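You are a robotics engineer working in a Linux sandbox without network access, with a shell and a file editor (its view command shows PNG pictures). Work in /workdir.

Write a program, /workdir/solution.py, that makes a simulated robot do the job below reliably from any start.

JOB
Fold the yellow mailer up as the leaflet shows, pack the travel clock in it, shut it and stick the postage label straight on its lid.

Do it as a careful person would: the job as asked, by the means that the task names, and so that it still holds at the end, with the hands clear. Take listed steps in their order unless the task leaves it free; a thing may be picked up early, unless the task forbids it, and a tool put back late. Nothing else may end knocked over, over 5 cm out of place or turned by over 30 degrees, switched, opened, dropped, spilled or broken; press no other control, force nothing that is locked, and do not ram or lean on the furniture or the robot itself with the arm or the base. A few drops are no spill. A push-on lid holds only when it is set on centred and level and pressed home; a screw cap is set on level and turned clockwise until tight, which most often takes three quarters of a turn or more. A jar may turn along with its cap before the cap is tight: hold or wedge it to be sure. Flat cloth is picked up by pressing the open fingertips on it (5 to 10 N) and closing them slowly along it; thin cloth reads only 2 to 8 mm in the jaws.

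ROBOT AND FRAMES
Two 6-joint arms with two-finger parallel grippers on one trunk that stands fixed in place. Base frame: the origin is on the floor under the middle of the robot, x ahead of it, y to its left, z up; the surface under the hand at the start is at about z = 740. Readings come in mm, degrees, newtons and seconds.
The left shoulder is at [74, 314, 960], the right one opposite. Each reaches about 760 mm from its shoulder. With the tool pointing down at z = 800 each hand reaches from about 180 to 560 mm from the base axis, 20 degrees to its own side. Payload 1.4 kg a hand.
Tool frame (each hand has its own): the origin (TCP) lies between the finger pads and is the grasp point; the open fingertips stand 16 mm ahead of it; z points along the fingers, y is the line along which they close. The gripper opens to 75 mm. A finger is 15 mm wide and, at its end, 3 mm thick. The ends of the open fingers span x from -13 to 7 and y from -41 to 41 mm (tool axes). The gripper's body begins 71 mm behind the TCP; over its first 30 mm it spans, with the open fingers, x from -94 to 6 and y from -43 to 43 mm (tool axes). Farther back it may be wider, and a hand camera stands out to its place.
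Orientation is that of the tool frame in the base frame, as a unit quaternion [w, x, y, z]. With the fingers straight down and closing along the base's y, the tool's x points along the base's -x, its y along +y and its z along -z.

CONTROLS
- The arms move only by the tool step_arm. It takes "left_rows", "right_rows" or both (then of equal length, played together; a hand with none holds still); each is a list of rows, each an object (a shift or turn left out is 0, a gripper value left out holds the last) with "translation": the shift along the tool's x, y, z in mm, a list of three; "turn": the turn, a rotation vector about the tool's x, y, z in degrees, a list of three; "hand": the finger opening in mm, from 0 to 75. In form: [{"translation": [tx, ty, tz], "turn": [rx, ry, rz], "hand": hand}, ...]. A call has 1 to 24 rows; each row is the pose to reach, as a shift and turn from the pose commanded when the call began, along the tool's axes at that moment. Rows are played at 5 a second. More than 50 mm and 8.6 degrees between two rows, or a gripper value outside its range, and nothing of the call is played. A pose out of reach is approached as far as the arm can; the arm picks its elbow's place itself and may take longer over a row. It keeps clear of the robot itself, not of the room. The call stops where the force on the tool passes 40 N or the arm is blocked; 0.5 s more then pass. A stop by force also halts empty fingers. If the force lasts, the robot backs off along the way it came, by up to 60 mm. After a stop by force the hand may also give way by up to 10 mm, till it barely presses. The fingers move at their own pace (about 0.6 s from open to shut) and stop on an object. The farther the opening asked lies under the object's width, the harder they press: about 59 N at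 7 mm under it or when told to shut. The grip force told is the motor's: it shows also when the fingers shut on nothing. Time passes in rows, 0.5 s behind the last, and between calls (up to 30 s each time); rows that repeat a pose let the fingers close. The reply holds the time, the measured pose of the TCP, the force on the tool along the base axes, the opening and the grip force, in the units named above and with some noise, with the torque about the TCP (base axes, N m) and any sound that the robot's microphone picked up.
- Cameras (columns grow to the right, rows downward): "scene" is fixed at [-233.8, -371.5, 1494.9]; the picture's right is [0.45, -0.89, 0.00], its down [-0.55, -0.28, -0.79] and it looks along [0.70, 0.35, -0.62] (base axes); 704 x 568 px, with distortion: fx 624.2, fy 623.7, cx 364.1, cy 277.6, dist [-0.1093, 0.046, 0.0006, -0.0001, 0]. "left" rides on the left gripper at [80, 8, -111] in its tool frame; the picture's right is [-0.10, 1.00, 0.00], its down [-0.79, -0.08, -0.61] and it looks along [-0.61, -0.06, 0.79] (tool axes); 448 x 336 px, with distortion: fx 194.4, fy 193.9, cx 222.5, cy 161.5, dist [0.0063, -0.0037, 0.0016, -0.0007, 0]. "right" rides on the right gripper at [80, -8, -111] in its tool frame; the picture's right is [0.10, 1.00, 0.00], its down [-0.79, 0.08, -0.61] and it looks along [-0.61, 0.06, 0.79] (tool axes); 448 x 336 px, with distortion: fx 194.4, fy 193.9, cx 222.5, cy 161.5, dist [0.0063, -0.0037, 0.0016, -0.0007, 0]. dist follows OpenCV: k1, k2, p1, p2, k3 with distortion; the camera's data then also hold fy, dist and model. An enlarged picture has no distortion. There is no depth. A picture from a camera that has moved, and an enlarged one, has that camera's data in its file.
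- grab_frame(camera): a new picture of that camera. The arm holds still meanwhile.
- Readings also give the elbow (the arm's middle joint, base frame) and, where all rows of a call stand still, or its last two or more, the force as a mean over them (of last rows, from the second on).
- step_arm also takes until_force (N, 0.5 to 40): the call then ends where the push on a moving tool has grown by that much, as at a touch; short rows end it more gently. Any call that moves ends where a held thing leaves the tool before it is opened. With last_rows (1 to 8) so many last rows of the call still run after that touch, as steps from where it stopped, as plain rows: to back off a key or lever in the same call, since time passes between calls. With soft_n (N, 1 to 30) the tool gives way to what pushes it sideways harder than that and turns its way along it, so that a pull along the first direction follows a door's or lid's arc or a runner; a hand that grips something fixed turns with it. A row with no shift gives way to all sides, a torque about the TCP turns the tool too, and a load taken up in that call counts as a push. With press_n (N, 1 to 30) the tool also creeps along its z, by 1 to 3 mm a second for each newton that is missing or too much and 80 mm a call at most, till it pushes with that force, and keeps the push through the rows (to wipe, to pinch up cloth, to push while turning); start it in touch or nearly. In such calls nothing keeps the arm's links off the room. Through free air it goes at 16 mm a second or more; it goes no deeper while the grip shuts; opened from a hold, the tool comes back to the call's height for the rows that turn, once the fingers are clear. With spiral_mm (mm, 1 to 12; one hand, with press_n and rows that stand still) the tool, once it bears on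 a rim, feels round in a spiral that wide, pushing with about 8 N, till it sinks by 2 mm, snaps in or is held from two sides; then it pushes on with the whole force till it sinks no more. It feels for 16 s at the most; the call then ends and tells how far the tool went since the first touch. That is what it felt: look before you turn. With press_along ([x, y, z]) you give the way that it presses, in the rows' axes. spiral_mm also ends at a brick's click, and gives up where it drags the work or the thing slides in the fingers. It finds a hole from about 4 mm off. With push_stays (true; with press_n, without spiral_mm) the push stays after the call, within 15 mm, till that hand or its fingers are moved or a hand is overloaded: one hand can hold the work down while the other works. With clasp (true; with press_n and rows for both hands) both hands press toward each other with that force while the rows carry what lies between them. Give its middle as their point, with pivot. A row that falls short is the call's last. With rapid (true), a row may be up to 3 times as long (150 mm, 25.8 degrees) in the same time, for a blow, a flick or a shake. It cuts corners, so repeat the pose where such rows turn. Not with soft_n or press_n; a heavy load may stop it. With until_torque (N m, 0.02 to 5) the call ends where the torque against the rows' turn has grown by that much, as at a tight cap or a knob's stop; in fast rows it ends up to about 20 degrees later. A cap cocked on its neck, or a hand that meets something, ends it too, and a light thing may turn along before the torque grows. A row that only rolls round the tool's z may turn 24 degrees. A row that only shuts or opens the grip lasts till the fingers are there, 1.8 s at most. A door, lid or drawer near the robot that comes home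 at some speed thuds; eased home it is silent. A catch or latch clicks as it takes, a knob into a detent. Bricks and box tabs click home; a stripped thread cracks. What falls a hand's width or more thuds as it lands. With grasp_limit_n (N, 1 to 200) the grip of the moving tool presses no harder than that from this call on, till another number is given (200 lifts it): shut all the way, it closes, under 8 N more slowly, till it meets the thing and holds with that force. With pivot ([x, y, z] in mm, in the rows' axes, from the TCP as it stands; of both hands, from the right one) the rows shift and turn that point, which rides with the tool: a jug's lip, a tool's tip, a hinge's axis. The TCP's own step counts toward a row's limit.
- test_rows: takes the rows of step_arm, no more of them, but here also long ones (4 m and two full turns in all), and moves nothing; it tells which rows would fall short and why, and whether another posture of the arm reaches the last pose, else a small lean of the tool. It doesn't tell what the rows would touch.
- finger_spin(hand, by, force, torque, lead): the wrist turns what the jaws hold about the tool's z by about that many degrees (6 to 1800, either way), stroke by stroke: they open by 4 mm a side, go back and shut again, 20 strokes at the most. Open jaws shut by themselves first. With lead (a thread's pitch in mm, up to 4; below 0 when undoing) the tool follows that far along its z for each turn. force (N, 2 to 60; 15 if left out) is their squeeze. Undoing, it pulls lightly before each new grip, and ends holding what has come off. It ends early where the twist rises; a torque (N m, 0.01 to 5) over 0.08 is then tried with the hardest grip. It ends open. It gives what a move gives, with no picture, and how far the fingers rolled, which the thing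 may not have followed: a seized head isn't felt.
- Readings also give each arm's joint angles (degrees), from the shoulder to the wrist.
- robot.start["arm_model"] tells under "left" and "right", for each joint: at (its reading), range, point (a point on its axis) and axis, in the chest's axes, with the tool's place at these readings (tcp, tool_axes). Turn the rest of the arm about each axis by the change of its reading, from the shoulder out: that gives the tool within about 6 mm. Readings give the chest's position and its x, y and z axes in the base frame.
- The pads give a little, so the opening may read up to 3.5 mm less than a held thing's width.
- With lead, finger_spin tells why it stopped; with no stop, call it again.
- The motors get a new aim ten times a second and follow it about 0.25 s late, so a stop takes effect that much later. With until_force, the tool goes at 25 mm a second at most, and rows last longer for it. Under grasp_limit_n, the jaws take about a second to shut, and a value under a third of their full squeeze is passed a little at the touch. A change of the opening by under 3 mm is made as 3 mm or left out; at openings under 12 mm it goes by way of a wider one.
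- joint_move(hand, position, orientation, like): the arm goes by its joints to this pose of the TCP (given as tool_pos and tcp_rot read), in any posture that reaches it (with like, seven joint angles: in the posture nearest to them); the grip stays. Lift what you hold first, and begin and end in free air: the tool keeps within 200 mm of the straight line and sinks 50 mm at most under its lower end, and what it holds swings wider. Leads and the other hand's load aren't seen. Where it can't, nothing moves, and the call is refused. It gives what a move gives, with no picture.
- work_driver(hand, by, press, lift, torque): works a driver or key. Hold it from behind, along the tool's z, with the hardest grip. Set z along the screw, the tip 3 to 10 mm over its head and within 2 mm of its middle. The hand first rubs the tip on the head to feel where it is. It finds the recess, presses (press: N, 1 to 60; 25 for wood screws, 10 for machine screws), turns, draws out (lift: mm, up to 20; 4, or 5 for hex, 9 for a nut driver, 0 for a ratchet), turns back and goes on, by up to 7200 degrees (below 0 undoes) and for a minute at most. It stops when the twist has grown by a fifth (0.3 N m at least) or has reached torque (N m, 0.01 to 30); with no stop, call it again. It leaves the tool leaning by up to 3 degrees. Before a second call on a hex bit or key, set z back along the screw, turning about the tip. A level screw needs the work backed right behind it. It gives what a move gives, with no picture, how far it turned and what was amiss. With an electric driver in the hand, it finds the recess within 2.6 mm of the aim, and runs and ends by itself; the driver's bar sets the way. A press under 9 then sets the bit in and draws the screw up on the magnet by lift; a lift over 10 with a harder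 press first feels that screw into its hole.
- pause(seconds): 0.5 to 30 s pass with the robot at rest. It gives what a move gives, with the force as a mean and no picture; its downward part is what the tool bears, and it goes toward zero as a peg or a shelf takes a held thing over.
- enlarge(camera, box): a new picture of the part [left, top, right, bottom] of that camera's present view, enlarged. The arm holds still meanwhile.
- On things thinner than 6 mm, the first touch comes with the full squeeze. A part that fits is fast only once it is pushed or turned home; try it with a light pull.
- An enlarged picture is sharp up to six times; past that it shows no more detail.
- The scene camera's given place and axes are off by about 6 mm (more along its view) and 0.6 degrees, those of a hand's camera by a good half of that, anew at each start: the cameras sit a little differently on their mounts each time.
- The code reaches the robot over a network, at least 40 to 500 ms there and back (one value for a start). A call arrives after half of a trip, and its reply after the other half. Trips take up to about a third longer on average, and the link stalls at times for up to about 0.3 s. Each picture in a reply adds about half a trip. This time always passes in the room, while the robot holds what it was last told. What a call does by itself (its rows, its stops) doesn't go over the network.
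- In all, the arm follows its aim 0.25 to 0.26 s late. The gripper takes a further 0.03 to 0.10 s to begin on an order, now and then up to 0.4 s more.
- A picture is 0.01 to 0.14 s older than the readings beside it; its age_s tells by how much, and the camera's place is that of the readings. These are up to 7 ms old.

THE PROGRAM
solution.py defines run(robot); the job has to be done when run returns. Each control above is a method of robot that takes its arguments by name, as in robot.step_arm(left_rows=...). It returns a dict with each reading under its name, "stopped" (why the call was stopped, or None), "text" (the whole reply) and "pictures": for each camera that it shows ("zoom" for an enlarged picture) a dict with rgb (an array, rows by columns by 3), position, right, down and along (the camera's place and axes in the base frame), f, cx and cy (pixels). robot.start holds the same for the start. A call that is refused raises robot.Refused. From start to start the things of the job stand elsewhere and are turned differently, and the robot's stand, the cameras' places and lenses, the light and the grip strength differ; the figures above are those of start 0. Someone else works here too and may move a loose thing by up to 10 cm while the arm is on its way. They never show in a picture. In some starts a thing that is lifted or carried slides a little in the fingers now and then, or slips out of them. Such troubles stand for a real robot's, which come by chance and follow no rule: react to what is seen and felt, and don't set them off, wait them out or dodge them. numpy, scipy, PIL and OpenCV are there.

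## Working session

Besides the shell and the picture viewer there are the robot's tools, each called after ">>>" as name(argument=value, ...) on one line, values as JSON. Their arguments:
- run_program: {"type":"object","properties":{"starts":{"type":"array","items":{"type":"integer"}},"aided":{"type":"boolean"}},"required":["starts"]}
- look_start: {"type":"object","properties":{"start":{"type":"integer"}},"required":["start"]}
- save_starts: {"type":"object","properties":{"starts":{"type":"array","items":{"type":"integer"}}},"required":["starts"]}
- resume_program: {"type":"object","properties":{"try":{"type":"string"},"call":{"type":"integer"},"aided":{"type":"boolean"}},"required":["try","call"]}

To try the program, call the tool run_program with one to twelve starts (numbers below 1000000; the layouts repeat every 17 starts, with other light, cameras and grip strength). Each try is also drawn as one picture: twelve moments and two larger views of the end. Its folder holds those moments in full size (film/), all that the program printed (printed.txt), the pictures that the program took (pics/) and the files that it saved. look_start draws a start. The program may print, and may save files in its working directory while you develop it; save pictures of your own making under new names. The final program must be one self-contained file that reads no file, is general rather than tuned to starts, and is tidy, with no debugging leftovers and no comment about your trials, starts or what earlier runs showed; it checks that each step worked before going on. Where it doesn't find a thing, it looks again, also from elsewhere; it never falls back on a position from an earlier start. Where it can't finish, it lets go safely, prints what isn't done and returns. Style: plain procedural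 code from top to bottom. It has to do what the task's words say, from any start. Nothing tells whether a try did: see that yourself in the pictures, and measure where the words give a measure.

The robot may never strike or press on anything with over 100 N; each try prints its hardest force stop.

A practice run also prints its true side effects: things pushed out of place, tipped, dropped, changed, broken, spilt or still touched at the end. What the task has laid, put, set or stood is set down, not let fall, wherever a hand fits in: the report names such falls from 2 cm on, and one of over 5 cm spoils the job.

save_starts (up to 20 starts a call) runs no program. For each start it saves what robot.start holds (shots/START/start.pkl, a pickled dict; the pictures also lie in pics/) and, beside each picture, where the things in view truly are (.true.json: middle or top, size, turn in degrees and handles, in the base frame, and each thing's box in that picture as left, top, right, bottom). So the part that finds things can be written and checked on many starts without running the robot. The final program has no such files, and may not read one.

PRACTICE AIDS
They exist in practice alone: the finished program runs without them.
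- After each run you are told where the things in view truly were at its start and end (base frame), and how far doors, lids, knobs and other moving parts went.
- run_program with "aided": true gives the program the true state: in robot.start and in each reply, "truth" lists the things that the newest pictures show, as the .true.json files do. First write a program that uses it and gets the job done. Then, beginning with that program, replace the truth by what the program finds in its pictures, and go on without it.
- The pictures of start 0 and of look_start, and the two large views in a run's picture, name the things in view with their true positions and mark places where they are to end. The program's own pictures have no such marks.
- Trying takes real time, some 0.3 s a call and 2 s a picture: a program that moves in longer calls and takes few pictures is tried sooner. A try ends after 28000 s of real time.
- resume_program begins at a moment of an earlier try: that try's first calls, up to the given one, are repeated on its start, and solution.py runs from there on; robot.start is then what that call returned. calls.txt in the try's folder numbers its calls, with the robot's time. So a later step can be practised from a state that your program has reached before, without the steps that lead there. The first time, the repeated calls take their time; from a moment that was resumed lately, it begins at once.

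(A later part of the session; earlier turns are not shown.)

>>> run_program(starts=[30,43,47,40,58,60], aided=true)

```text
start 30: the program ran to its end; ended at 1039 s after 502 calls; force stops 0; side effects: none; picture: runs/096_start30/film.png
truly, at the start (base frame, mm): yellow mailer middle [302.0, 71.0, 741.0], turned -58.0 degrees; travel clock middle [356.0, 421.0, 752.0], turned -19.0 degrees; yellow mailer inside top [305.0, 73.0, 743.0], turned -58.0 degrees; postage label middle [390.0, -255.0, 815.0], turned -78.0 degrees; yellow mailer right front ear middle [295.0, -59.0, 741.0], turned to -0.0 degrees (shut 90.0, open 0.0); yellow mailer front wall middle [238.0, 31.0, 741.0], turned to 0.0 degrees (shut 90.0, open 0.0); yellow mailer right outer wall middle [361.0, -25.0, 741.0], turned to -0.0 degrees (shut 90.0, open 0.0); yellow mailer right wall top middle [376.0, -48.0, 741.0], turned to 0.0 degrees (shut 90.0, open 0.0); yellow mailer right inner wall middle [390.0, -71.0, 741.0], turned to 0.0 degrees (shut 90.0, open 0.0); yellow mailer right back ear middle [421.0, 19.0, 741.0], turned to 0.0 degrees (shut 90.0, open 0.0); yellow mailer back wall middle [366.0, 111.0, 741.0], turned to -0.0 degrees (shut 90.0, open 0.0); yellow mailer left front ear middle [183.0, 123.0, 741.0], turned to -0.0 degrees (shut 90.0, open 0.0); label feeder middle [430.0, -246.0, 777.0], turned -78.0 degrees; yellow mailer left outer wall middle [243.0, 167.0, 741.0], turned to -0.0 degrees (shut 90.0, open 0.0); yellow mailer right lid wing middle [480.0, 70.0, 741.0], turned to 0.0 degrees (shut 90.0, open 0.0); yellow mailer left wall top middle [228.0, 190.0, 741.0], turned to -0.0 degrees (shut 90.0, open 0.0)
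truly, at the end (base frame, mm): yellow mailer middle [384.0, 65.0, 741.0], turned -91.0 degrees; yellow mailer inside top [388.0, 65.0, 743.0], turned -91.0 degrees; postage label middle [387.0, 45.0, 789.0], turned -91.0 degrees; label feeder middle [430.0, -246.0, 777.0], turned -78.0 degrees; yellow mailer left wall top middle [385.0, 150.0, 790.0], turned to 88.9 degrees (shut 90.0, open 0.0); letter box door of flat 8 middle [242.0, -496.0, 1007.0], turned to 0.0 degrees (shut 0.0, open 88.0); yellow mailer right wall top middle [383.0, -20.0, 789.0], turned to 91.9 degrees (shut 90.0, open 0.0); yellow mailer left outer wall middle [385.0, 153.0, 766.0], turned to 89.4 degrees (shut 90.0, open 0.0); letter flap of flat 8 middle [242.0, -496.0, 1040.0], turned to -0.0 degrees (shut 0.0, open 80.0); yellow mailer left lid wing middle [385.0, 142.0, 770.0], turned to 88.6 degrees (shut 90.0, open 0.0); yellow mailer left inner wall middle [385.0, 146.0, 766.0], turned to 90.3 degrees (shut 90.0, open 0.0); yellow mailer right outer wall middle [383.0, -24.0, 766.0], turned to 89.4 degrees (shut 90.0, open 0.0); yellow mailer right lid wing middle [383.0, -12.0, 770.0], turned to 88.6 degrees (shut 90.0, open 0.0); yellow mailer right inner wall middle [383.0, -16.0, 766.0], turned to 87.3 degrees (shut 90.0, open 0.0); letter box lock of flat 7 middle [412.0, -510.0, 990.0], turned to 0.0 degrees (shut 0.0, open 90.0); yellow mailer right back ear middle [412.0, -20.0, 764.0], turned to 89.4 degrees (shut 90.0, open 0.0)
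truly, parts that move: yellow mailer right front ear turns from 90 (shut) to 0 (open) degrees: -0 at the start, -1.7 to 140.4 on the way, 89.4 at the end; yellow mailer front wall turns from 90 (shut) to 0 (open) degrees: 0 at the start, 0 to 135.2 on the way, 89.3 at the end; yellow mailer right outer wall turns from 90 (shut) to 0 (open) degrees: -0 at the start, -0 to 90.6 on the way, 89.4 at the end; yellow mailer right wall top turns from 90 (shut) to 0 (open) degrees: 0 at the start, 0 to 98.5 on the way, 91.9 at the end; yellow mailer right inner wall turns from 90 (shut) to 0 (open) degrees: 0 at the start, 0 to 111.3 on the way, 87.3 at the end; yellow mailer right back ear turns from 90 (shut) to 0 (open) degrees: 0 at the start, -6.7 to 136 on the way, 89.4 at the end; yellow mailer back wall turns from 90 (shut) to 0 (open) degrees: -0 at the start, -0 to 91.6 on the way, 91.2 at the end; yellow mailer left front ear turns from 90 (shut) to 0 (open) degrees: -0 at the start, -1.7 to 146 on the way, 89.4 at the end
The mailer is folded, packed, shut and labelled.

start 43: the program ran to its end; ended at 1112 s after 500 calls; force stops 0; side effects: none; picture: runs/096_start43/film.png
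truly, at the start (base frame, mm): yellow mailer middle [428.0, -49.0, 741.0], turned -89.0 degrees; travel clock middle [496.0, 345.0, 752.0], turned 95.0 degrees; yellow mailer inside top [432.0, -49.0, 743.0], turned -89.0 degrees; postage label middle [583.0, -326.0, 815.0], turned -109.0 degrees; letter box lock of flat 8 middle [292.0, -610.0, 990.0], turned to 0.0 degrees (shut 0.0, open 90.0); letter box door of flat 8 middle [392.0, -596.0, 1007.0], turned to 0.0 degrees (shut 0.0, open 88.0); letter flap of flat 8 middle [392.0, -596.0, 1040.0], turned to -0.0 degrees (shut 0.0, open 80.0); yellow mailer left front ear middle [351.0, 56.0, 741.0], turned to -0.0 degrees (shut 90.0, open 0.0); yellow mailer left inner wall middle [424.0, 117.0, 741.0], turned to 0.0 degrees (shut 90.0, open 0.0); yellow mailer left wall top middle [425.0, 91.0, 741.0], turned to -0.0 degrees (shut 90.0, open 0.0); yellow mailer left outer wall middle [425.0, 64.0, 741.0], turned to -0.0 degrees (shut 90.0, open 0.0); yellow mailer front wall middle [353.0, -51.0, 741.0], turned to 0.0 degrees (shut 90.0, open 0.0); yellow mailer left back ear middle [499.0, 60.0, 741.0], turned to 0.0 degrees (shut 90.0, open 0.0); yellow mailer back wall middle [503.0, -47.0, 741.0], turned to -0.0 degrees (shut 90.0, open 0.0); letter box lock of flat 7 middle [562.0, -610.0, 990.0], turned to 0.0 degrees (shut 0.0, open 90.0); yellow mailer left lid wing middle [576.0, 49.0, 741.0], turned to 0.0 degrees (shut 90.0, open 0.0)
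truly, at the end (base frame, mm): yellow mailer middle [391.0, 51.0, 741.0], turned -89.0 degrees; yellow mailer inside top [395.0, 51.0, 743.0], turned -89.0 degrees; postage label middle [394.0, 31.0, 789.0], turned -89.0 degrees; yellow mailer left wall top middle [389.0, 136.0, 789.0], turned to 93.4 degrees (shut 90.0, open 0.0); yellow mailer right wall top middle [393.0, -35.0, 789.0], turned to 94.8 degrees (shut 90.0, open 0.0); yellow mailer left outer wall middle [389.0, 139.0, 766.0], turned to 89.4 degrees (shut 90.0, open 0.0); yellow mailer left lid wing middle [390.0, 128.0, 770.0], turned to 88.6 degrees (shut 90.0, open 0.0); yellow mailer left inner wall middle [389.0, 132.0, 766.0], turned to 85.8 degrees (shut 90.0, open 0.0); yellow mailer right outer wall middle [394.0, -38.0, 766.0], turned to 89.4 degrees (shut 90.0, open 0.0); yellow mailer right lid wing middle [393.0, -27.0, 770.0], turned to 88.6 degrees (shut 90.0, open 0.0); yellow mailer right inner wall middle [393.0, -31.0, 766.0], turned to 84.3 degrees (shut 90.0, open 0.0); yellow mailer right back ear middle [422.0, -34.0, 764.0], turned to 89.4 degrees (shut 90.0, open 0.0); yellow mailer lid middle [392.0, 51.0, 787.0], turned to 91.4 degrees (shut 90.0, open 0.0); yellow mailer front wall middle [340.0, 49.0, 765.0], turned to 89.3 degrees (shut 90.0, open 0.0); yellow mailer tuck flap middle [343.0, 49.0, 764.0], turned to 88.0 degrees (shut 90.0, open 0.0); yellow mailer back wall middle [442.0, 52.0, 766.0], turned to 91.2 degrees (shut 90.0, open 0.0)
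truly, parts that move: letter box lock of flat 8 turns from 0 (shut) to 90 (open) degrees: 0 at the start, 0 to 0 on the way, 0 at the end; letter box door of flat 8 turns from 0 (shut) to 88 (open) degrees: 0 at the start, 0 to 0 on the way, 0 at the end; letter flap of flat 8 turns from 0 (shut) to 80 (open) degrees: -0 at the start, -0 to -0 on the way, -0 at the end; yellow mailer left front ear turns from 90 (shut) to 0 (open) degrees: -0 at the start, -2 to 143.7 on the way, 89.4 at the end; yellow mailer left inner wall turns from 90 (shut) to 0 (open) degrees: 0 at the start, 0 to 121.3 on the way, 85.8 at the end; yellow mailer left wall top turns from 90 (shut) to 0 (open) degrees: -0 at the start, -0.1 to 94.8 on the way, 93.4 at the end; yellow mailer left outer wall turns from 90 (shut) to 0 (open) degrees: -0 at the start, -0 to 93.3 on the way, 89.4 at the end; yellow mailer front wall turns from 90 (shut) to 0 (open) degrees: 0 at the start, 0 to 135.4 on the way, 89.3 at the end
The mailer is folded, packed, shut and labelled.

start 47: the program ran to its end; ended at 1102 s after 528 calls; force stops 0; side effects: none; picture: runs/096_start47/film.png
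truly, at the start (base frame, mm): yellow mailer middle [302.0, 71.0, 741.0], turned -58.0 degrees; travel clock middle [356.0, 421.0, 752.0], turned -19.0 degrees; yellow mailer inside top [305.0, 73.0, 743.0], turned -58.0 degrees; postage label middle [390.0, -255.0, 815.0], turned -78.0 degrees; letter box door of flat 8 middle [242.0, -496.0, 1007.0], turned to 0.0 degrees (shut 0.0, open 88.0); letter flap of flat 8 middle [242.0, -496.0, 1040.0], turned to -0.0 degrees (shut 0.0, open 80.0); letter box door of flat 6 middle [242.0, -496.0, 1132.0], turned to 0.0 degrees (shut 0.0, open 88.0); yellow mailer left lid wing middle [381.0, 230.0, 741.0], turned to 0.0 degrees (shut 90.0, open 0.0); yellow mailer left back ear middle [309.0, 201.0, 741.0], turned to 0.0 degrees (shut 90.0, open 0.0); letter box door of flat 7 middle [512.0, -496.0, 1007.0], turned to 0.0 degrees (shut 0.0, open 88.0); letter flap of flat 7 middle [512.0, -496.0, 1040.0], turned to -0.0 degrees (shut 0.0, open 80.0); yellow mailer left inner wall middle [214.0, 212.0, 741.0], turned to -0.0 degrees (shut 90.0, open 0.0); yellow mailer left wall top middle [228.0, 190.0, 741.0], turned to -0.0 degrees (shut 90.0, open 0.0); yellow mailer lid middle [429.0, 150.0, 741.0], turned to -0.0 degrees (shut 90.0, open 0.0); yellow mailer left outer wall middle [243.0, 167.0, 741.0], turned to -0.0 degrees (shut 90.0, open 0.0); yellow mailer tuck flap middle [489.0, 186.0, 741.0], turned to 0.0 degrees (shut 90.0, open 0.0)
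truly, at the end (base frame, mm): yellow mailer middle [380.0, 60.0, 741.0], turned -89.0 degrees; yellow mailer inside top [384.0, 60.0, 743.0], turned -89.0 degrees; postage label middle [381.0, 37.0, 789.0], turned -90.0 degrees; label feeder middle [430.0, -246.0, 777.0], turned -78.0 degrees; yellow mailer left wall top middle [379.0, 145.0, 789.0], turned to 90.7 degrees (shut 90.0, open 0.0); yellow mailer right wall top middle [381.0, -25.0, 789.0], turned to 94.8 degrees (shut 90.0, open 0.0); letter box door of flat 8 middle [242.0, -496.0, 1007.0], turned to 0.0 degrees (shut 0.0, open 88.0); yellow mailer left outer wall middle [379.0, 149.0, 766.0], turned to 89.4 degrees (shut 90.0, open 0.0); letter flap of flat 8 middle [242.0, -496.0, 1040.0], turned to -0.0 degrees (shut 0.0, open 80.0); yellow mailer left lid wing middle [379.0, 138.0, 770.0], turned to 88.6 degrees (shut 90.0, open 0.0); yellow mailer left inner wall middle [379.0, 142.0, 766.0], turned to 88.4 degrees (shut 90.0, open 0.0); yellow mailer right outer wall middle [381.0, -28.0, 766.0], turned to 89.4 degrees (shut 90.0, open 0.0); yellow mailer right lid wing middle [381.0, -17.0, 770.0], turned to 88.6 degrees (shut 90.0, open 0.0); yellow mailer right inner wall middle [381.0, -21.0, 766.0], turned to 84.3 degrees (shut 90.0, open 0.0); yellow mailer right back ear middle [410.0, -25.0, 764.0], turned to 89.4 degrees (shut 90.0, open 0.0); letter box lock of flat 7 middle [412.0, -510.0, 990.0], turned to 0.0 degrees (shut 0.0, open 90.0)
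truly, parts that move: letter box door of flat 8 turns from 0 (shut) to 88 (open) degrees: 0 at the start, 0 to 0 on the way, 0 at the end; letter flap of flat 8 turns from 0 (shut) to 80 (open) degrees: -0 at the start, -0 to -0 on the way, -0 at the end; letter box door of flat 6 turns from 0 (shut) to 88 (open) degrees: 0 at the start, 0 to 0 on the way, 0 at the end; yellow mailer left lid wing turns from 90 (shut) to 0 (open) degrees: 0 at the start, -21.2 to 141.8 on the way, 88.6 at the end; yellow mailer left back ear turns from 90 (shut) to 0 (open) degrees: 0 at the start, -6.8 to 134.3 on the way, 89.4 at the end; letter box door of flat 7 turns from 0 (shut) to 88 (open) degrees: 0 at the start, 0 to 0 on the way, 0 at the end; letter flap of flat 7 turns from 0 (shut) to 80 (open) degrees: -0 at the start, -0 to -0 on the way, -0 at the end; yellow mailer left inner wall turns from 90 (shut) to 0 (open) degrees: -0 at the start, -0 to 122 on the way, 88.4 at the end
The mailer is folded, packed, shut and labelled.

start 40: the program ran to its end; ended at 1736 s after 714 calls; force stops 2, the hardest at 40 N; side effects: none; picture: runs/096_start40/film.png
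truly, at the start (base frame, mm): yellow mailer middle [282.0, 45.0, 741.0], turned -92.0 degrees; travel clock middle [341.0, 452.0, 752.0], turned 136.0 degrees; yellow mailer inside top [286.0, 45.0, 743.0], turned -92.0 degrees; postage label middle [366.0, -165.0, 815.0], turned -124.0 degrees; yellow mailer right outer wall middle [278.0, -67.0, 741.0], turned to -0.0 degrees (shut 90.0, open 0.0); yellow mailer right wall top middle [277.0, -94.0, 741.0], turned to 0.0 degrees (shut 90.0, open 0.0); yellow mailer right front ear middle [204.0, -59.0, 741.0], turned to -0.0 degrees (shut 90.0, open 0.0); yellow mailer right back ear middle [352.0, -64.0, 741.0], turned to 0.0 degrees (shut 90.0, open 0.0); yellow mailer front wall middle [207.0, 48.0, 741.0], turned to 0.0 degrees (shut 90.0, open 0.0); yellow mailer right inner wall middle [276.0, -121.0, 741.0], turned to 0.0 degrees (shut 90.0, open 0.0); yellow mailer back wall middle [358.0, 42.0, 741.0], turned to -0.0 degrees (shut 90.0, open 0.0); yellow mailer left inner wall middle [289.0, 212.0, 741.0], turned to 0.0 degrees (shut 90.0, open 0.0); yellow mailer left wall top middle [288.0, 185.0, 741.0], turned to -0.0 degrees (shut 90.0, open 0.0); yellow mailer left back ear middle [360.0, 149.0, 741.0], turned to 0.0 degrees (shut 90.0, open 0.0); yellow mailer left outer wall middle [287.0, 158.0, 741.0], turned to -0.0 degrees (shut 90.0, open 0.0); yellow mailer right lid wing middle [429.0, -54.0, 741.0], turned to 0.0 degrees (shut 90.0, open 0.0)
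truly, at the end (base frame, mm): yellow mailer middle [368.0, 76.0, 742.0], turned -88.0 degrees; yellow mailer inside top [372.0, 76.0, 743.0], turned -88.0 degrees; postage label middle [310.0, -106.0, 740.0], turned -115.0 degrees; label feeder middle [398.0, -190.0, 777.0], turned -121.0 degrees; yellow mailer left wall top middle [365.0, 162.0, 790.0], turned to 89.3 degrees (shut 90.0, open 0.0); yellow mailer left outer wall middle [365.0, 165.0, 766.0], turned to 89.4 degrees (shut 90.0, open 0.0); yellow mailer left lid wing middle [366.0, 154.0, 770.0], turned to 88.6 degrees (shut 90.0, open 0.0); yellow mailer left inner wall middle [365.0, 158.0, 766.0], turned to 89.9 degrees (shut 90.0, open 0.0); yellow mailer right wall top middle [371.0, -9.0, 789.0], turned to 95.0 degrees (shut 90.0, open 0.0); letter box door of flat 8 middle [192.0, -496.0, 1007.0], turned to 0.0 degrees (shut 0.0, open 88.0); letter box lock of flat 7 middle [362.0, -510.0, 990.0], turned to 0.0 degrees (shut 0.0, open 90.0); letter flap of flat 8 middle [192.0, -496.0, 1040.0], turned to -0.0 degrees (shut 0.0, open 80.0); yellow mailer right outer wall middle [371.0, -12.0, 766.0], turned to 89.4 degrees (shut 90.0, open 0.0); yellow mailer right lid wing middle [371.0, -1.0, 770.0], turned to 88.3 degrees (shut 90.0, open 0.0); yellow mailer right inner wall middle [371.0, -5.0, 766.0], turned to 84.4 degrees (shut 90.0, open 0.0); yellow mailer right back ear middle [400.0, -8.0, 764.0], turned to 89.4 degrees (shut 90.0, open 0.0)
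truly, parts that move: yellow mailer right outer wall turns from 90 (shut) to 0 (open) degrees: -0 at the start, -0 to 90.5 on the way, 89.4 at the end; yellow mailer right wall top turns from 90 (shut) to 0 (open) degrees: 0 at the start, -0.8 to 98.5 on the way, 95 at the end; yellow mailer right front ear turns from 90 (shut) to 0 (open) degrees: -0 at the start, -1.3 to 139.9 on the way, 89.4 at the end; yellow mailer right back ear turns from 90 (shut) to 0 (open) degrees: 0 at the start, -6 to 141.3 on the way, 89.4 at the end; yellow mailer front wall turns from 90 (shut) to 0 (open) degrees: 0 at the start, 0 to 134.9 on the way, 89.3 at the end; yellow mailer right inner wall turns from 90 (shut) to 0 (open) degrees: 0 at the start, -0.4 to 110.5 on the way, 84.4 at the end; yellow mailer back wall turns from 90 (shut) to 0 (open) degrees: -0 at the start, -0.1 to 91.6 on the way, 91.2 at the end; yellow mailer left inner wall turns from 90 (shut) to 0 (open) degrees: 0 at the start, 0 to 122.9 on the way, 89.9 at the end
Stopped: the label was not found. Not done: sticking on the label.

start 58: the program ran to its end; ended at 1073 s after 500 calls; force stops 0; side effects: none; picture: runs/096_start58/film.png
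truly, at the start (base frame, mm): yellow mailer middle [334.0, 7.0, 741.0], turned 6.0 degrees; travel clock middle [397.0, 360.0, 752.0], turned 127.0 degrees; yellow mailer inside top [334.0, 11.0, 743.0], turned 6.0 degrees; postage label middle [414.0, -267.0, 815.0], turned -68.0 degrees; yellow mailer lid middle [319.0, 156.0, 741.0], turned to -0.0 degrees (shut 90.0, open 0.0); yellow mailer front wall middle [342.0, -68.0, 741.0], turned to 0.0 degrees (shut 90.0, open 0.0); yellow mailer back wall middle [327.0, 82.0, 741.0], turned to -0.0 degrees (shut 90.0, open 0.0); yellow mailer left lid wing middle [225.0, 147.0, 741.0], turned to 0.0 degrees (shut 90.0, open 0.0); yellow mailer left front ear middle [235.0, -78.0, 741.0], turned to -0.0 degrees (shut 90.0, open 0.0); yellow mailer tuck flap middle [312.0, 226.0, 741.0], turned to 0.0 degrees (shut 90.0, open 0.0); yellow mailer left back ear middle [220.0, 70.0, 741.0], turned to 0.0 degrees (shut 90.0, open 0.0); yellow mailer right lid wing middle [413.0, 166.0, 741.0], turned to 0.0 degrees (shut 90.0, open 0.0); yellow mailer left outer wall middle [222.0, -4.0, 741.0], turned to -0.0 degrees (shut 90.0, open 0.0); yellow mailer right back ear middle [433.0, 92.0, 741.0], turned to 0.0 degrees (shut 90.0, open 0.0); yellow mailer right front ear middle [448.0, -56.0, 741.0], turned to -0.0 degrees (shut 90.0, open 0.0); yellow mailer left wall top middle [195.0, -7.0, 741.0], turned to -0.0 degrees (shut 90.0, open 0.0)
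truly, at the end (base frame, mm): yellow mailer middle [372.0, 62.0, 741.0], turned -87.0 degrees; yellow mailer inside top [376.0, 62.0, 743.0], turned -87.0 degrees; postage label middle [375.0, 41.0, 789.0], turned -88.0 degrees; label feeder middle [452.0, -252.0, 777.0], turned -68.0 degrees; yellow mailer left wall top middle [367.0, 147.0, 789.0], turned to 92.7 degrees (shut 90.0, open 0.0); yellow mailer left outer wall middle [367.0, 151.0, 766.0], turned to 89.4 degrees (shut 90.0, open 0.0); yellow mailer right wall top middle [376.0, -23.0, 789.0], turned to 94.5 degrees (shut 90.0, open 0.0); yellow mailer left lid wing middle [368.0, 139.0, 770.0], turned to 88.6 degrees (shut 90.0, open 0.0); yellow mailer left inner wall middle [368.0, 143.0, 766.0], turned to 86.5 degrees (shut 90.0, open 0.0); yellow mailer right outer wall middle [376.0, -26.0, 766.0], turned to 89.4 degrees (shut 90.0, open 0.0); yellow mailer right lid wing middle [376.0, -15.0, 770.0], turned to 88.6 degrees (shut 90.0, open 0.0); yellow mailer right inner wall middle [376.0, -19.0, 766.0], turned to 84.6 degrees (shut 90.0, open 0.0); yellow mailer right back ear middle [405.0, -21.0, 764.0], turned to 89.4 degrees (shut 90.0, open 0.0); yellow mailer lid middle [372.0, 62.0, 787.0], turned to 91.5 degrees (shut 90.0, open 0.0); letter box door of flat 8 middle [242.0, -546.0, 1007.0], turned to 0.0 degrees (shut 0.0, open 88.0); letter flap of flat 8 middle [242.0, -546.0, 1040.0], turned to -0.0 degrees (shut 0.0, open 80.0)
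truly, parts that move: yellow mailer lid turns from 90 (shut) to 0 (open) degrees: -0 at the start, -4.4 to 91.5 on the way, 91.5 at the end; yellow mailer front wall turns from 90 (shut) to 0 (open) degrees: 0 at the start, 0 to 135.2 on the way, 89.4 at the end; yellow mailer back wall turns from 90 (shut) to 0 (open) degrees: -0 at the start, -0 to 91.6 on the way, 91.2 at the end; yellow mailer left lid wing turns from 90 (shut) to 0 (open) degrees: 0 at the start, -19.8 to 143.2 on the way, 88.6 at the end; yellow mailer left front ear turns from 90 (shut) to 0 (open) degrees: -0 at the start, -1.8 to 142.8 on the way, 89.4 at the end; yellow mailer tuck flap turns from 90 (shut) to 0 (open) degrees: 0 at the start, -0.9 to 128.8 on the way, 88 at the end; yellow mailer left back ear turns from 90 (shut) to 0 (open) degrees: 0 at the start, -6.2 to 134.3 on the way, 89.4 at the end; yellow mailer right lid wing turns from 90 (shut) to 0 (open) degrees: 0 at the start, 0 to 141.7 on the way, 88.6 at the end
The mailer is folded, packed, shut and labelled.

start 60: the program ran to its end; ended at 327 s after 182 calls; force stops 0; side effects: none; picture: runs/096_start60/film.png
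truly, at the start (base frame, mm): yellow mailer middle [428.0, -49.0, 741.0], turned -89.0 degrees; travel clock middle [496.0, 345.0, 752.0], turned 95.0 degrees; yellow mailer inside top [432.0, -49.0, 743.0], turned -89.0 degrees; postage label middle [583.0, -326.0, 815.0], turned -109.0 degrees; letter box lock of flat 8 middle [292.0, -610.0, 990.0], turned to 0.0 degrees (shut 0.0, open 90.0); letter box door of flat 8 middle [392.0, -596.0, 1007.0], turned to 0.0 degrees (shut 0.0, open 88.0); letter flap of flat 8 middle [392.0, -596.0, 1040.0], turned to -0.0 degrees (shut 0.0, open 80.0); yellow mailer left front ear middle [351.0, 56.0, 741.0], turned to -0.0 degrees (shut 90.0, open 0.0); yellow mailer left inner wall middle [424.0, 117.0, 741.0], turned to 0.0 degrees (shut 90.0, open 0.0); yellow mailer left wall top middle [425.0, 91.0, 741.0], turned to -0.0 degrees (shut 90.0, open 0.0); yellow mailer left outer wall middle [425.0, 64.0, 741.0], turned to -0.0 degrees (shut 90.0, open 0.0); letter box door of flat 6 middle [392.0, -596.0, 1132.0], turned to 0.0 degrees (shut 0.0, open 88.0); yellow mailer front wall middle [353.0, -51.0, 741.0], turned to 0.0 degrees (shut 90.0, open 0.0); yellow mailer left back ear middle [499.0, 60.0, 741.0], turned to 0.0 degrees (shut 90.0, open 0.0); letter box lock of flat 7 middle [562.0, -610.0, 990.0], turned to 0.0 degrees (shut 0.0, open 90.0); yellow mailer back wall middle [503.0, -47.0, 741.0], turned to -0.0 degrees (shut 90.0, open 0.0)
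truly, at the end (base frame, mm): yellow mailer middle [342.0, 45.0, 742.0], turned -92.0 degrees; travel clock middle [496.0, 345.0, 752.0], turned 95.0 degrees; yellow mailer inside top [346.0, 45.0, 743.0], turned -92.0 degrees; postage label middle [583.0, -326.0, 815.0], turned -109.0 degrees; yellow mailer left inner wall middle [347.0, 211.0, 742.0], turned to -0.0 degrees (shut 90.0, open 0.0); yellow mailer right inner wall middle [336.0, -122.0, 742.0], turned to -0.0 degrees (shut 90.0, open 0.0); yellow mailer left wall top middle [347.0, 184.0, 742.0], turned to -0.0 degrees (shut 90.0, open 0.0); yellow mailer right wall top middle [337.0, -95.0, 742.0], turned to 0.2 degrees (shut 90.0, open 0.0); yellow mailer left outer wall middle [346.0, 157.0, 742.0], turned to 0.0 degrees (shut 90.0, open 0.0); yellow mailer left front ear middle [271.0, 154.0, 741.0], turned to 0.0 degrees (shut 90.0, open 0.0); yellow mailer right outer wall middle [338.0, -68.0, 742.0], turned to 0.0 degrees (shut 90.0, open 0.0); yellow mailer right front ear middle [264.0, -60.0, 742.0], turned to 0.0 degrees (shut 90.0, open 0.0); yellow mailer left back ear middle [420.0, 149.0, 742.0], turned to 0.0 degrees (shut 90.0, open 0.0); yellow mailer right back ear middle [412.0, -65.0, 742.0], turned to 0.1 degrees (shut 90.0, open 0.0); yellow mailer left lid wing middle [496.0, 134.0, 742.0], turned to 0.0 degrees (shut 90.0, open 0.0); yellow mailer right lid wing middle [489.0, -54.0, 742.0], turned to 0.1 degrees (shut 90.0, open 0.0)
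truly, parts that move: letter box lock of flat 8 turns from 0 (shut) to 90 (open) degrees: 0 at the start, 0 to 0 on the way, 0 at the end; letter box door of flat 8 turns from 0 (shut) to 88 (open) degrees: 0 at the start, 0 to 0 on the way, 0 at the end; letter flap of flat 8 turns from 0 (shut) to 80 (open) degrees: -0 at the start, -0 to -0 on the way, -0 at the end; yellow mailer left front ear turns from 90 (shut) to 0 (open) degrees: -0 at the start, -0 to -0 on the way, 0 at the end; yellow mailer left inner wall turns from 90 (shut) to 0 (open) degrees: 0 at the start, 0 to 0 on the way, -0 at the end; yellow mailer left wall top turns from 90 (shut) to 0 (open) degrees: -0 at the start, -0 to -0 on the way, -0 at the end; yellow mailer left outer wall turns from 90 (shut) to 0 (open) degrees: -0 at the start, -0 to -0 on the way, 0 at the end; letter box door of flat 6 turns from 0 (shut) to 88 (open) degrees: 0 at the start, 0 to 0 on the way, 0 at the end
Stopped: these parts would not stay folded: left wing. Not done: raising the front and back walls, closing the side walls, packing the clock, shutting the lid, sticking on the label.
```

```bash
cd /workdir; grep -n "^==" runs/096_start60/notes.txt; grep -nE "^cal|rms|stiff|place" runs/096_start60/notes.txt | cut -c1-220 | head; ./seg 96 60 95 135 260
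```

```text
14:== calibrate 29 
31:== slide_blank 52 
60:== calibrate 109 
71:== raise_wing 119 
74:== inspect 122 
85:== raise_wing 132 
88:== inspect 135 
99:== raise_wing 145 
102:== inspect 148 
113:== raise_wing 158 
116:== inspect 161 
127:== raise_wing 171 
130:== inspect 174 
13:cal 53 115 [423.66 -44.74 740.  ] -87.76558322045078 [-1.13  1.79 -0.69  6.62  0.12  0.42] [ 0.83 -1.67  0.99 -1.84  0.11  1.99]
22:place 312.6429381072521 -47.28305602016755 156.2060696808506 365.0 50
59:cal 116 199 [329.51  49.57 740.  ] -90.1121229338321 [-1.12 -0.25  0.58  6.24  0.39  0.43] [ 1.38 -1.03  0.8  -2.2   0.64  1.67]
#96 R(43 135 48) e(-1 0 -2) f(0 0 1) o75.0 | 
#98 R(89 112 58) e(0 -3 -2) f(0 0 1) o75.0 | 
#100 R(149 25 54) e(-1 0 -1) f(0 0 0) o75.0 | 
#102 R(129 15 45) e(-1 1 0) f(0 0 1) o75.0 | 
#104 R(71 55 93) e(1 1 -2) f(0 0 1) o75.0 | 
#106 R(30 44 69) e(0 0 -1) f(1 -1 1) o75.0 | 
#108 R(234 -46 205) e(-1 -1 0) f(0 0 0) o75.0 | 
sights [(11, 2), (11, 2)]
cal 116 199 [329.51 49.57 740. ] -90.1121229338321 [-1.12 -0.25 0.58 6.24 0.39 0.43] [ 1.38 -1.03 0.8 -2.2 0.64 1.67]
== calibrate 109 
#110 L(-139 112 80) e(1 2 0) f(0 0 0) o74.8 R(63 137 92) e(3 2 2) f(-1 0 -1) o75.0 | 
#111 R(37 147 11) e(2 -1 0) f(0 0 0) o70.0 | 
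#112 R(42 146 -1) e(7 -2 -4) f(-1 0 -20) o70.0 | 
#113 L(-108 153 11) e(-1 1 0) f(0 0 0) o39.6 | 
#114 L(-92 153 6) e(7 0 2) f(5 0 -3) o40.0 | 
#115 L(-94 161 13) e(4 5 4) f(5 -2 1) o40.0 | lw=5 
#116 L(-41 159 41) e(18 3 8) f(0 1 -1) o39.6 | lw=0 
#117 L(-110 156 24) e(1 0 -3) f(-2 -2 3) o39.6 | 
#118 L(-111 158 74) e(1 2 -2) f(-2 -2 2) o39.6 | 
#119 R(35 148 75) e(0 0 2) f(-1 0 -1) o70.0 | 
== raise_wing 119 
#120 L(-114 25 125) e(0 -1 -2) f(0 0 1) o74.8 R(113 26 127) e(0 -1 1) f(0 0 -1) o75.0 | 
 fit 0.95 s0.000 d(-0 -1 -0.2)
== inspect 122 
#123 L(-139 110 78) e(1 0 -2) f(0 -1 1) o74.8 R(61 134 89) e(1 -1 -1) f(0 0 0) o75.0 | 
#124 R(34 150 14) e(-1 2 3) f(-1 0 -1) o70.0 | 
#125 R(39 146 -1) e(4 -2 -4) f(-1 0 -20) o70.0 | 
#126 L(-106 152 11) e(1 0 0) f(0 0 0) o39.6 | 
#127 L(-92 152 6) e(7 -1 3) f(5 0 -3) o40.0 | 
#128 L(-94 161 12) e(4 5 4) f(5 -1 1) o40.0 | lw=4 
#129 L(-39 158 39) e(20 2 6) f(0 0 0) o39.6 | lw=0 
#130 L(-111 156 27) e(1 0 0) f(0 0 0) o39.6 | 
#131 L(-113 157 78) e(-1 1 1) f(0 2 -1) o39.6 | 
#132 R(35 148 76) e(0 0 3) f(-1 0 -1) o70.0 | 
== raise_wing 132 
#133 L(-114 27 127) e(-1 1 0) f(0 0 0) o74.8 R(111 29 127) e(-3 2 1) f(0 0 0) o75.0 | 
 fit 0.96 s0.000 d(-1 1 -0.0)
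== inspect 135 
```

```bash
cd /workdir && grep "^==" runs/096_start40/notes.txt | tr '\n' ' ' | sed 's/== //g'; grep -n "STOP" runs/096_start40/notes.txt | cut -c1-330
```

```text
calibrate 32  slide_blank 44  calibrate 101  raise_wing 111  inspect 114  break_creases 133  inspect 136  set_back_wall 145  inspect 148  set_front_wall 159  inspect 162  slide_box 167  inspect 170  fold_ears left 195  inspect 198  fold_ears right 217  inspect 220  raise_side_wall left 231  inspect 234  roll_side_wall left 241  pinch_side_wall left 255  seat_tab left 271  seat_tab left 276  lock_side_wall left 278  inspect 281  slide_box 286  inspect 289  raise_side_wall right 301  inspect 304  fold_ears right 324  inspect 327  inspect 348  slide_box 353  inspect 356  raise_side_wall right 368  inspect 371  inspect 392  raise_side_wall right 404  inspect 407  slide_box 412  inspect 415  fold_ears right 435  inspect 438  raise_side_wall right 450  inspect 453  fold_ears right 473  inspect 476  raise_side_wall right 488  inspect 491  fold_ears right 511  inspect 514  raise_side_wall right 526  inspect 529  slide_box 534  inspect 537  roll_side_wall right 545  pinch_side_wall right 549  seat_tab right 555  lock_side_wall right 557  inspect 560  slide_box 565  inspect 568  take_clock 578 12 pack_clock 586  inspect 589  fold_wing left 599  inspect 602  fold_wing right 613  inspect 616  bend_tuck 637  inspect 640  fork_tuck 646  lower_lid 664  inspect 667  press_lid 672  inspect 675  slide_box 679  inspect 682  inspect 695  
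```

```bash
cd /workdir && for s in 43 30 47 58 40 60; do echo "-- $s"; grep -E "^cal" runs/096_start$s/notes.txt | tail -1; n=$(grep -m1 "== raise_wing" runs/096_start$s/notes.txt | awk '{print $3}'); ./seg 96 $s $((n-7)) $((n-3)) 200; done; cat src/b_arm.py
```

```text
-- 43
cal 103 199 [322.94  53.02 740.  ] -89.86383801234444 [-1.11 -0.36  0.21  6.31  0.26  0.4 ] [ 1.37 -1.77  1.34 -1.9   0.63  1.81]
#112 R(41 144 -2) e(6 -4 -5) f(-1 0 -19) o69.9 M 335 48 742 y-91 t0 | 
#113 L(-106 153 14) e(1 1 3) f(0 0 -1) o39.9 | 
#114 L(-92 152 6) e(6 -1 2) f(5 0 -3) o40.3 | 
#115 L(-91 151 11) e(6 -5 2) f(7 2 -2) o40.3 M 336 48 742 y-92 t0 | lw=9 
#116 L(-56 154 34) e(3 -2 1) f(2 1 -1) o40.1 | lw=92 
-- 30
cal 117 199 [319.2   73.73 740.  ] -86.02576324469992 [-0.48 -0.96  0.93  2.74 -1.25  2.57] [ 0.88 -0.81  0.7  -0.03  2.36 -1.61]
#113 R(40 144 -3) e(5 -4 -6) f(-1 0 -19) o69.9 | 
#114 L(-106 150 11) e(2 -3 -1) f(0 0 1) o40.0 | 
#115 L(-95 150 4) e(3 -2 0) f(5 0 -2) o40.5 | 
#116 L(-92 155 11) e(6 -1 2) f(5 0 0) o40.5 M 327 77 742 y-87 t0 | lw=9 
#117 L(-54 157 35) e(5 1 2) f(2 0 0) o40.2 | lw=97 
-- 47
cal 112 199 [319.5   73.01 740.  ] -86.13878195980789 [-0.44 -0.97  0.54  2.92 -1.28  2.74] [ 0.84 -1.07  0.67 -0.1   2.36 -1.7 ]
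#138 R(38 146 -2) e(3 -2 -5) f(0 0 -19) o69.3 M 327 77 742 y-86 t0 | 
#139 L(-108 150 10) e(0 -3 -1) f(0 0 1) o39.9 R(39 145 -4) e(4 -3 -7) f(0 0 -19) o69.3 | 
#140 L(-95 149 4) e(3 -3 1) f(5 1 -3) o40.3 | 
#141 L(-92 155 11) e(6 -1 3) f(6 0 0) o40.3 M 328 77 742 y-87 t0 | lw=10 
#142 L(-55 155 36) e(5 -1 3) f(2 1 -1) o40.3 | lw=95 
-- 58
cal 112 199 [324.45  48.8  740.  ] -88.51197192516786 [-0.62 -0.68  0.91 -0.68 -2.09 -2.93] [-0.35 -1.15  1.19 -0.58 -1.38 -2.03]
#116 R(38 144 -1) e(3 -4 -4) f(0 0 -19) o69.7 | 
#117 L(-106 153 12) e(2 1 1) f(0 0 0) o39.7 | 
#118 L(-96 152 4) e(3 0 0) f(6 0 -3) o40.3 | 
#119 L(-92 158 11) e(6 2 3) f(5 0 1) o40.3 M 325 49 742 y-89 t0 | lw=11 
#120 L(-54 155 34) e(5 -1 1) f(2 1 0) o40.1 | lw=97 
-- 40
cal 116 199 [333.13 110.45 740.  ] -90.94551384218833 [ 0.87 -1.16  0.21 -3.05  1.03 -4.83] [ 0.15 -1.14  0.76  0.11  3.   -0.89]
#104 R(43 147 -3) e(8 -1 -6) f(0 -1 -19) o70.0 | 
#105 L(-106 152 10) e(1 0 -1) f(0 0 0) o40.1 | 
#106 L(-96 153 3) e(2 0 0) f(6 0 -2) o40.5 R(42 146 -3) e(7 -2 -6) f(0 -1 -19) o70.0 | 
#107 L(-93 158 10) e(5 2 1) f(5 -1 1) o40.5 M 326 114 742 y-90 t0 | lw=10 
#108 L(-54 158 36) e(6 2 3) f(2 0 0) o40.1 | lw=97 
-- 60
cal 116 199 [329.51  49.57 740.  ] -90.1121229338321 [-1.12 -0.25  0.58  6.24  0.39  0.43] [ 1.38 -1.03  0.8  -2.2   0.64  1.67]
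#112 R(42 146 -1) e(7 -2 -4) f(-1 0 -20) o70.0 | 
#113 L(-108 153 11) e(-1 1 0) f(0 0 0) o39.6 | 
#114 L(-92 153 6) e(7 0 2) f(5 0 -3) o40.0 | 
#115 L(-94 161 13) e(4 5 4) f(5 -2 1) o40.0 | lw=5 
#116 L(-41 159 41) e(18 3 8) f(0 1 -1) o39.6 | lw=0 
# ---------------------------------------------------------------- arms

JOINTS = [0, 1, 3, 4, 5, 6]
STIFFNESS = np.array([80, 80, 80, 10, 10, 10.])
# The soft wrist joints trail the others, so they are commanded ahead by this share of a row.
WRIST_LEAD = np.array([0, 0, 0, .44, .44, .44])
# An arm's calibration: joint offsets, base pose, camera mount, sag per N m, link stretch.
CAL_SPREAD = np.r_[1.3, 2, 2, 3, 2, 3, 8, 5, 4, .4, .5, .4, 3.5, 3, 3.5, .3, .4, .3, .1, .15, .8, .4, .7, .7]


def chain(side, q, stretch=(0, 0)):
    """Tool pose, joint points and joint axes of the nominal arm."""
    m = S['model'][side]
    T, points, directions = pose(S['chest']), [], []
    for k in range(6):
        if k in (2, 3):
            T = T @ pose(stretch[k - 2] * unit(m['point'][k] - m['point'][k - 1]))
        points.append(apply(T, m['point'][k]))
        directions.append(T[:3, :3] @ m['axis'][k])
        T = T @ about(m['point'][k], m['axis'][k], q[k] - m['at'][k])
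    return T @ m['tool'], np.array(points), np.array(directions)


def weight_torque(side, q):
    """Rough torque of the arm's own weight on each joint."""
    T, p, a = chain(side, q)
    centres = np.array([p[0], (p[1] + p[2]) / 2, (p[2] + p[3]) / 2, p[4], p[5], apply(T, [-44, 0, -85])])
    weights = np.array([0, 1.47, .98, .47, .4, .7]) * 9.81e-3
    levers = [weights[k:] @ (centres[k:] - p[k]) for k in range(6)]
    return np.array([r[0] * a[k, 1] - r[1] * a[k, 0] for k, r in enumerate(levers)])


def true_chain(side, q, cal, torque):
    T, p, a = chain(side, q + cal[:6] + np.r_[0, cal[18:22], 0] * torque, cal[22:24])
    shoulder = pose(p[0])
    B = shoulder @ twist(cal[6:12]) @ inv(shoulder)
    return B @ T, apply(B, p), a @ B[:3, :3].T


def solve(side, goal, q):
    """Joint readings at which the tool truly stands at the goal, and how far it falls short."""
    m = S['model'][side]
    q = np.array(q, float)
    for _ in range(25):
        T, p, a = true_chain(side, q, S['cal'][side], weight_torque(side, q))
        tip = apply(T, TIP)
        miss = np.r_[apply(goal, TIP) - tip, rotvec(goal[:3, :3] @ T[:3, :3].T)]
        jac = np.c_[np.radians(np.cross(a, tip - p)), a].T
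        for _ in range(2):
            step = np.linalg.solve(jac.T @ jac + 1e-3 * np.eye(6), jac.T @ miss)
            jac = jac * ~(((q <= m['low']) & (step < 0)) | ((q >= m['high']) & (step > 0)))
        step *= min(1, 15 / max(np.abs(step).max(), 1e-9))
        q, before = np.clip(q + step, m['low'], m['high']), q
        if np.abs(q - before).max() < .05:
            break
    return q, np.linalg.norm(miss)


def joints(side):
    return np.array(S['reply'][side + '_joint angles'], float)[JOINTS]


def read_pose(side):
    w, x, y, z = S['reply'][side + '_tcp_rot']
    return pose(S['reply'][side + '_tool_pos'], Rotation.from_quat([x, y, z, w]).as_matrix())


def reading(side):
    """The arm's joint angles, their loads, and what the read pose has beyond these rounded angles."""
    q = joints(side)
    return q, weight_torque(side, q), inv(chain(side, q)[0]) @ read_pose(side)


def tool(side, read=None, cal=None):
    """Where the tool truly is, by the readings and the calibration."""
    q, torque, fine = read or reading(side)
    return true_chain(side, q, S['cal'][side] if cal is None else cal, torque)[0] @ fine


def opening(side):
    return S['reply'][side + '_opening']


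def settle(side):
    """Go on from where the tool is."""
    S['q'][side] = joints(side)
    S['aim'][side] = tool(side)
    S['push'][side] = np.zeros(3)


def begin(robot):
    start = robot.start
    S.update(robot=robot, reply=start, chest=np.round(start['chest position']), clicks=0, locked=set(), adrift=set(),
             angles=dict.fromkeys(NAMES[1:], 0))
    for key in ('model', 'cal', 'mount', 'cmd', 'q', 'aim', 'hand', 'way', 'lag', 'lags', 'push'):
        S[key] = {}
    for side in SIDES:
        m = start['arm_model'][side]
        limits = np.array(m['range'], float)[JOINTS]
        S['model'][side] = {
            'at': np.array(m['at'], float)[JOINTS], 'point': np.array(m['point'], float)[JOINTS],
            'axis': np.array([unit(m['axis'][j]) for j in JOINTS]), 'low': limits[:, 0] + [3, 3, 15, 3, 3, 3],
            'high': limits[:, 1] - 3,
            'tool': pose(m['tcp'], Rotation.from_matrix(np.array(m['tool_axes']).T).as_matrix())}
        S['cal'][side] = np.zeros(len(CAL_SPREAD))
        S['mount'][side] = inv(read_pose(side)) @ camera_pose(start['pictures'][side])
        S['hand'][side] = opening(side)
        S['way'][side] = np.zeros(6)
        S['lag'][side] = np.zeros((3, 6))
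        S['lags'][side] = []
        S['cmd'][side] = read_pose(side)
        settle(side)


def command(side, goal, push):
    """The joint angles to command so that the soft arm comes to rest at the goal, its fingertips pushing with that force."""
    q = solve(side, goal, S['q'][side])[0]
    S['way'][side] = np.clip(S['way'][side] + (q - S['q'][side]) / .15, -1, 1)
    S['q'][side] = q
    friction, sag, bias = S['lag'][side]
    T, p, a = chain(side, q)
    strain = np.degrees(np.cross(a, apply(T, TIP) - p) @ push / 1000 / STIFFNESS)
    return q + friction * S['way'][side] + sag * weight_torque(side, q) + bias + strain


def learn_lag(side):
    """With the arm at rest in free air, update its joints' friction and sag."""
    q = joints(side)
    _, p, a = chain(side, q)
    now, cmd = read_pose(side), S['cmd'][side]
    jac = np.c_[np.radians(np.cross(a, now[:3, 3] - p)), a].T
    behind = np.linalg.solve(jac, np.r_[cmd[:3, 3] - now[:3, 3], rotvec(cmd[:3, :3] @ now[:3, :3].T)])
    S['lags'][side].append((behind, S['way'][side].copy(), weight_torque(side, q)))
    behind, way, torque = map(np.array, zip(*S['lags'][side]))
    for k in range(6):
        A = np.r_[np.c_[way[:, k], torque[:, k], np.ones(len(way))], np.diag([.7, .5, 1.])]
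        S['lag'][side][:, k] = np.linalg.lstsq(A, np.r_[np.clip(behind[:, k], -2.5, 2.5), .15, 0, 0], rcond=None)[0]


def cut_rows(targets):
    """Cut the way through the commanded poses into rows, each with the number of targets that it has reached."""
    rows, last = [], dict(S['cmd'])
    for i, target in enumerate(targets[:25]):
        moves = [untwist(inv(last[side]) @ T) for side, (T, _) in target.items()]
        parts = 1 + int(max(max(np.linalg.norm(d[:3]) / 47, np.linalg.norm(d[3:]) / 8.3) for d in moves))
        for k in range(1, parts + 1):
            rows.append((i + k // parts, {side: (between(last[side], T, k / parts), hand) for side, (T, hand) in target.items()}))
        last.update({side: T for side, (T, _) in target.items()})
    return rows[:24 if len(rows) <= 24 else 20]


def send(rows, options):
    """Play rows of commanded poses in one call. Gives the number of targets reached."""
    arguments = {}
    for _, row in rows:
        for side, (T, hand) in row.items():
            d = untwist(inv(S['cmd'][side]) @ T)
            arguments.setdefault(side + '_rows', []).append({'translation': d[:3].tolist(), 'turn': d[3:].tolist()})
            if hand is not None:
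                arguments[side + '_rows'][-1]['hand'] = S['hand'][side] = float(np.clip(hand, 0, 75))
    S['reply'] = S['robot'].step_arm(**arguments, **options)
    S['clicks'] += 'click' in S['reply']['text']
    if S['reply']['stopped']:
        S['cmd'] = {side: read_pose(side) for side in SIDES}
        heard()
        parted = re.search(r'row (\d+) \((\w+) hand\): the held thing left', S['reply']['stopped'])
        if parted and opening(parted[2]) > 1:
            return max(0, rows[int(parted[1]) - 1][0] - 1)
        S['adrift'] |= set(SIDES)
        raise Halted('an arm was stopped')
    short = re.search(r'(\w+) hand out of reach.*?row (\d+): [^;]*; short by ([\d.]+) mm and ([\d.]+) deg', S['reply']['text'])
    for reached, row in rows[:int(short[2]) if short else None]:
        before = dict(S['cmd'])
        S['cmd'].update({side: T for side, (T, _) in row.items()})
    heard()
    if short:
        side, miss = short[1], np.hypot(float(short[3]), float(short[4]))
        length = np.linalg.norm(untwist(inv(before[side]) @ S['cmd'][side]))
        S['cmd'][side] = between(S['cmd'][side], before[side], miss / max(length, miss, 1))
        S['adrift'].add(side)
        if miss > 4:
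            raise Halted('an arm fell short')
    return reached


def anchor():
    """In free air, command a tool's pose outright if a row that fell short has left it uncertain."""
    for side in sorted(S['adrift']):
        x, y, z, w = Rotation.from_matrix(S['cmd'][side][:3, :3]).as_quat()
        try:
            S['reply'] = S['robot'].joint_move(hand=side, position=S['cmd'][side][:3, 3].tolist(), orientation=[w, x, y, z],
                                               like=S['reply'][side + '_joint angles'])
        except S['robot'].Refused:
            continue
        S['adrift'].remove(side)


def play(paths, **options):
    """Play paths (side: list of (true pose, opening, push)) together."""
    goals = [{side: path[min(i, len(path) - 1)] for side, path in paths.items()} for i in range(max(map(len, paths.values())))]
    angles = []
    for goal in goals:
        angles.append({side: command(side, T, push) for side, (T, _, push) in goal.items()})
        planned(goal)
    targets = [{side: (chain(side, q[side] + WRIST_LEAD * (later[side] - q[side]))[0], goal[side][1]) for side in paths}
               for goal, q, later in zip(goals, angles, angles[1:] + angles[-1:])]
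    for side in paths:
        S['aim'][side], _, S['push'][side] = paths[side][-1]
    resting = {side: (T, None) for side, T in S['cmd'].items()}
    while targets:
        targets = targets[send(cut_rows(targets), options):]
        if S['reply']['stopped']:
            targets = [{**resting, **target} for target in targets]


def move(left=None, right=None, hands=(None, None), pushes=(None, None), mm=35, rows=1, hold=0, **options):
    """Move either or both tools through a pose or a list of poses, at most mm a row and at least rows a leg.

    A pose in a list may be a tuple (pose, push) or (pose, push, opening). Pushes are in the mailer's axes."""
    ways = {}
    for side, way, hand, push in zip(SIDES, (left, right), hands, pushes):
        if way is not None:
            ways[side] = [(S['aim'][side], S['push'][side], None)]
            for stop in way if isinstance(way, list) else [way]:
                T, force, gap = (stop + (hand,))[:3] if isinstance(stop, tuple) else (stop, push, hand)
                ways[side].append((T, np.zeros(3) if force is None else S['M'][:3, :3] @ force, gap))
    paths = {side: [] for side in ways}
    for i in range(1, max(map(len, ways.values()))):
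        legs = {side: (way[min(i - 1, len(way) - 1)], way[min(i, len(way) - 1)]) for side, way in ways.items()}
        count = max(rows, 1 + int(max(max(np.linalg.norm(apply(b[0], TIP) - apply(a[0], TIP)) / (mm + .01),
                                          np.linalg.norm(untwist(inv(a[0]) @ b[0])[3:]) / 7.6) for a, b in legs.values())))
        for side, (a, b) in legs.items():
            paths[side] += [(between(a[0], b[0], t), b[2], a[1] + t * (b[1] - a[1])) for t in np.arange(1, count + 1) / count]
    return play({side: path + path[-1:] * hold for side, path in paths.items()}, **options)


def go(side, way, hand=None, push=None, **options):
    return move(**{side: way}, hands=(hand, hand), pushes=(push, push), **options)


def grip(side, hand, rows=2, **options):
    return play({side: [(S['aim'][side], hand, S['push'][side])] * rows}, **options)


def wait(seconds):
    S['reply'] = S['robot'].pause(seconds=seconds)
    heard()


def hand_axes(side, heading, lean=0, tilt=0):
    """Fingers down, leaning toward a heading (degrees inward from straight ahead), the camera behind them.

    A tilt turns the pad of the outer finger upward."""
    return rot(Z, SIGN[side] * heading) @ rot(X, SIGN[side] * tilt) @ rot(Y, -lean) @ axes(-Z, x=-X)


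def hand_parts(gap):
    """The hand's shape in the tool frame, as the corners of convex parts."""
    def block(xs, ys, zs):
        return [(x, y, z) for x in xs for y in ys for z in zs]
    sections = [(16.5, -3, 2), (-20, -37, 9), (-38, -53, 17), (-52, -90, 27), (-66, -90, 27)]
    parts = [block((-92, 8), (-45, 45), (-66, -86)), block((-70, -18), (-26, 26), (-86, -200)),
             block((-18, 105), (-20, 20), (-104, -138))]
    for s in (-1, 1):
        parts += [[p for z, x, y in sections[k:k + 2] for p in block((x, 7.5), (s * gap / 2, s * (gap / 2 + y)), (z,))] for k in range(4)]
    return np.array(parts, float)


def wrist_points(side, T, gap=0):
    """Where the wrist would be with the tool at T; None if that is out of reach or the hand would meet the trunk."""
    q, short = solve(side, T, [SIGN[side] * 35, 50, 70, 60, 90, 0])
    corners, wrist = apply(T, hand_parts(gap).reshape(-1, 3)), chain(side, q)[1][3:]
    if short > 1 or wrist[0, 0] < 160 or ((corners[:, 0] < 170) & (corners[:, 2] < 855)).any():
        return None
    return np.r_[wrist, apply(T, [[-44, 0, -70], [50, 0, -120]])]
```

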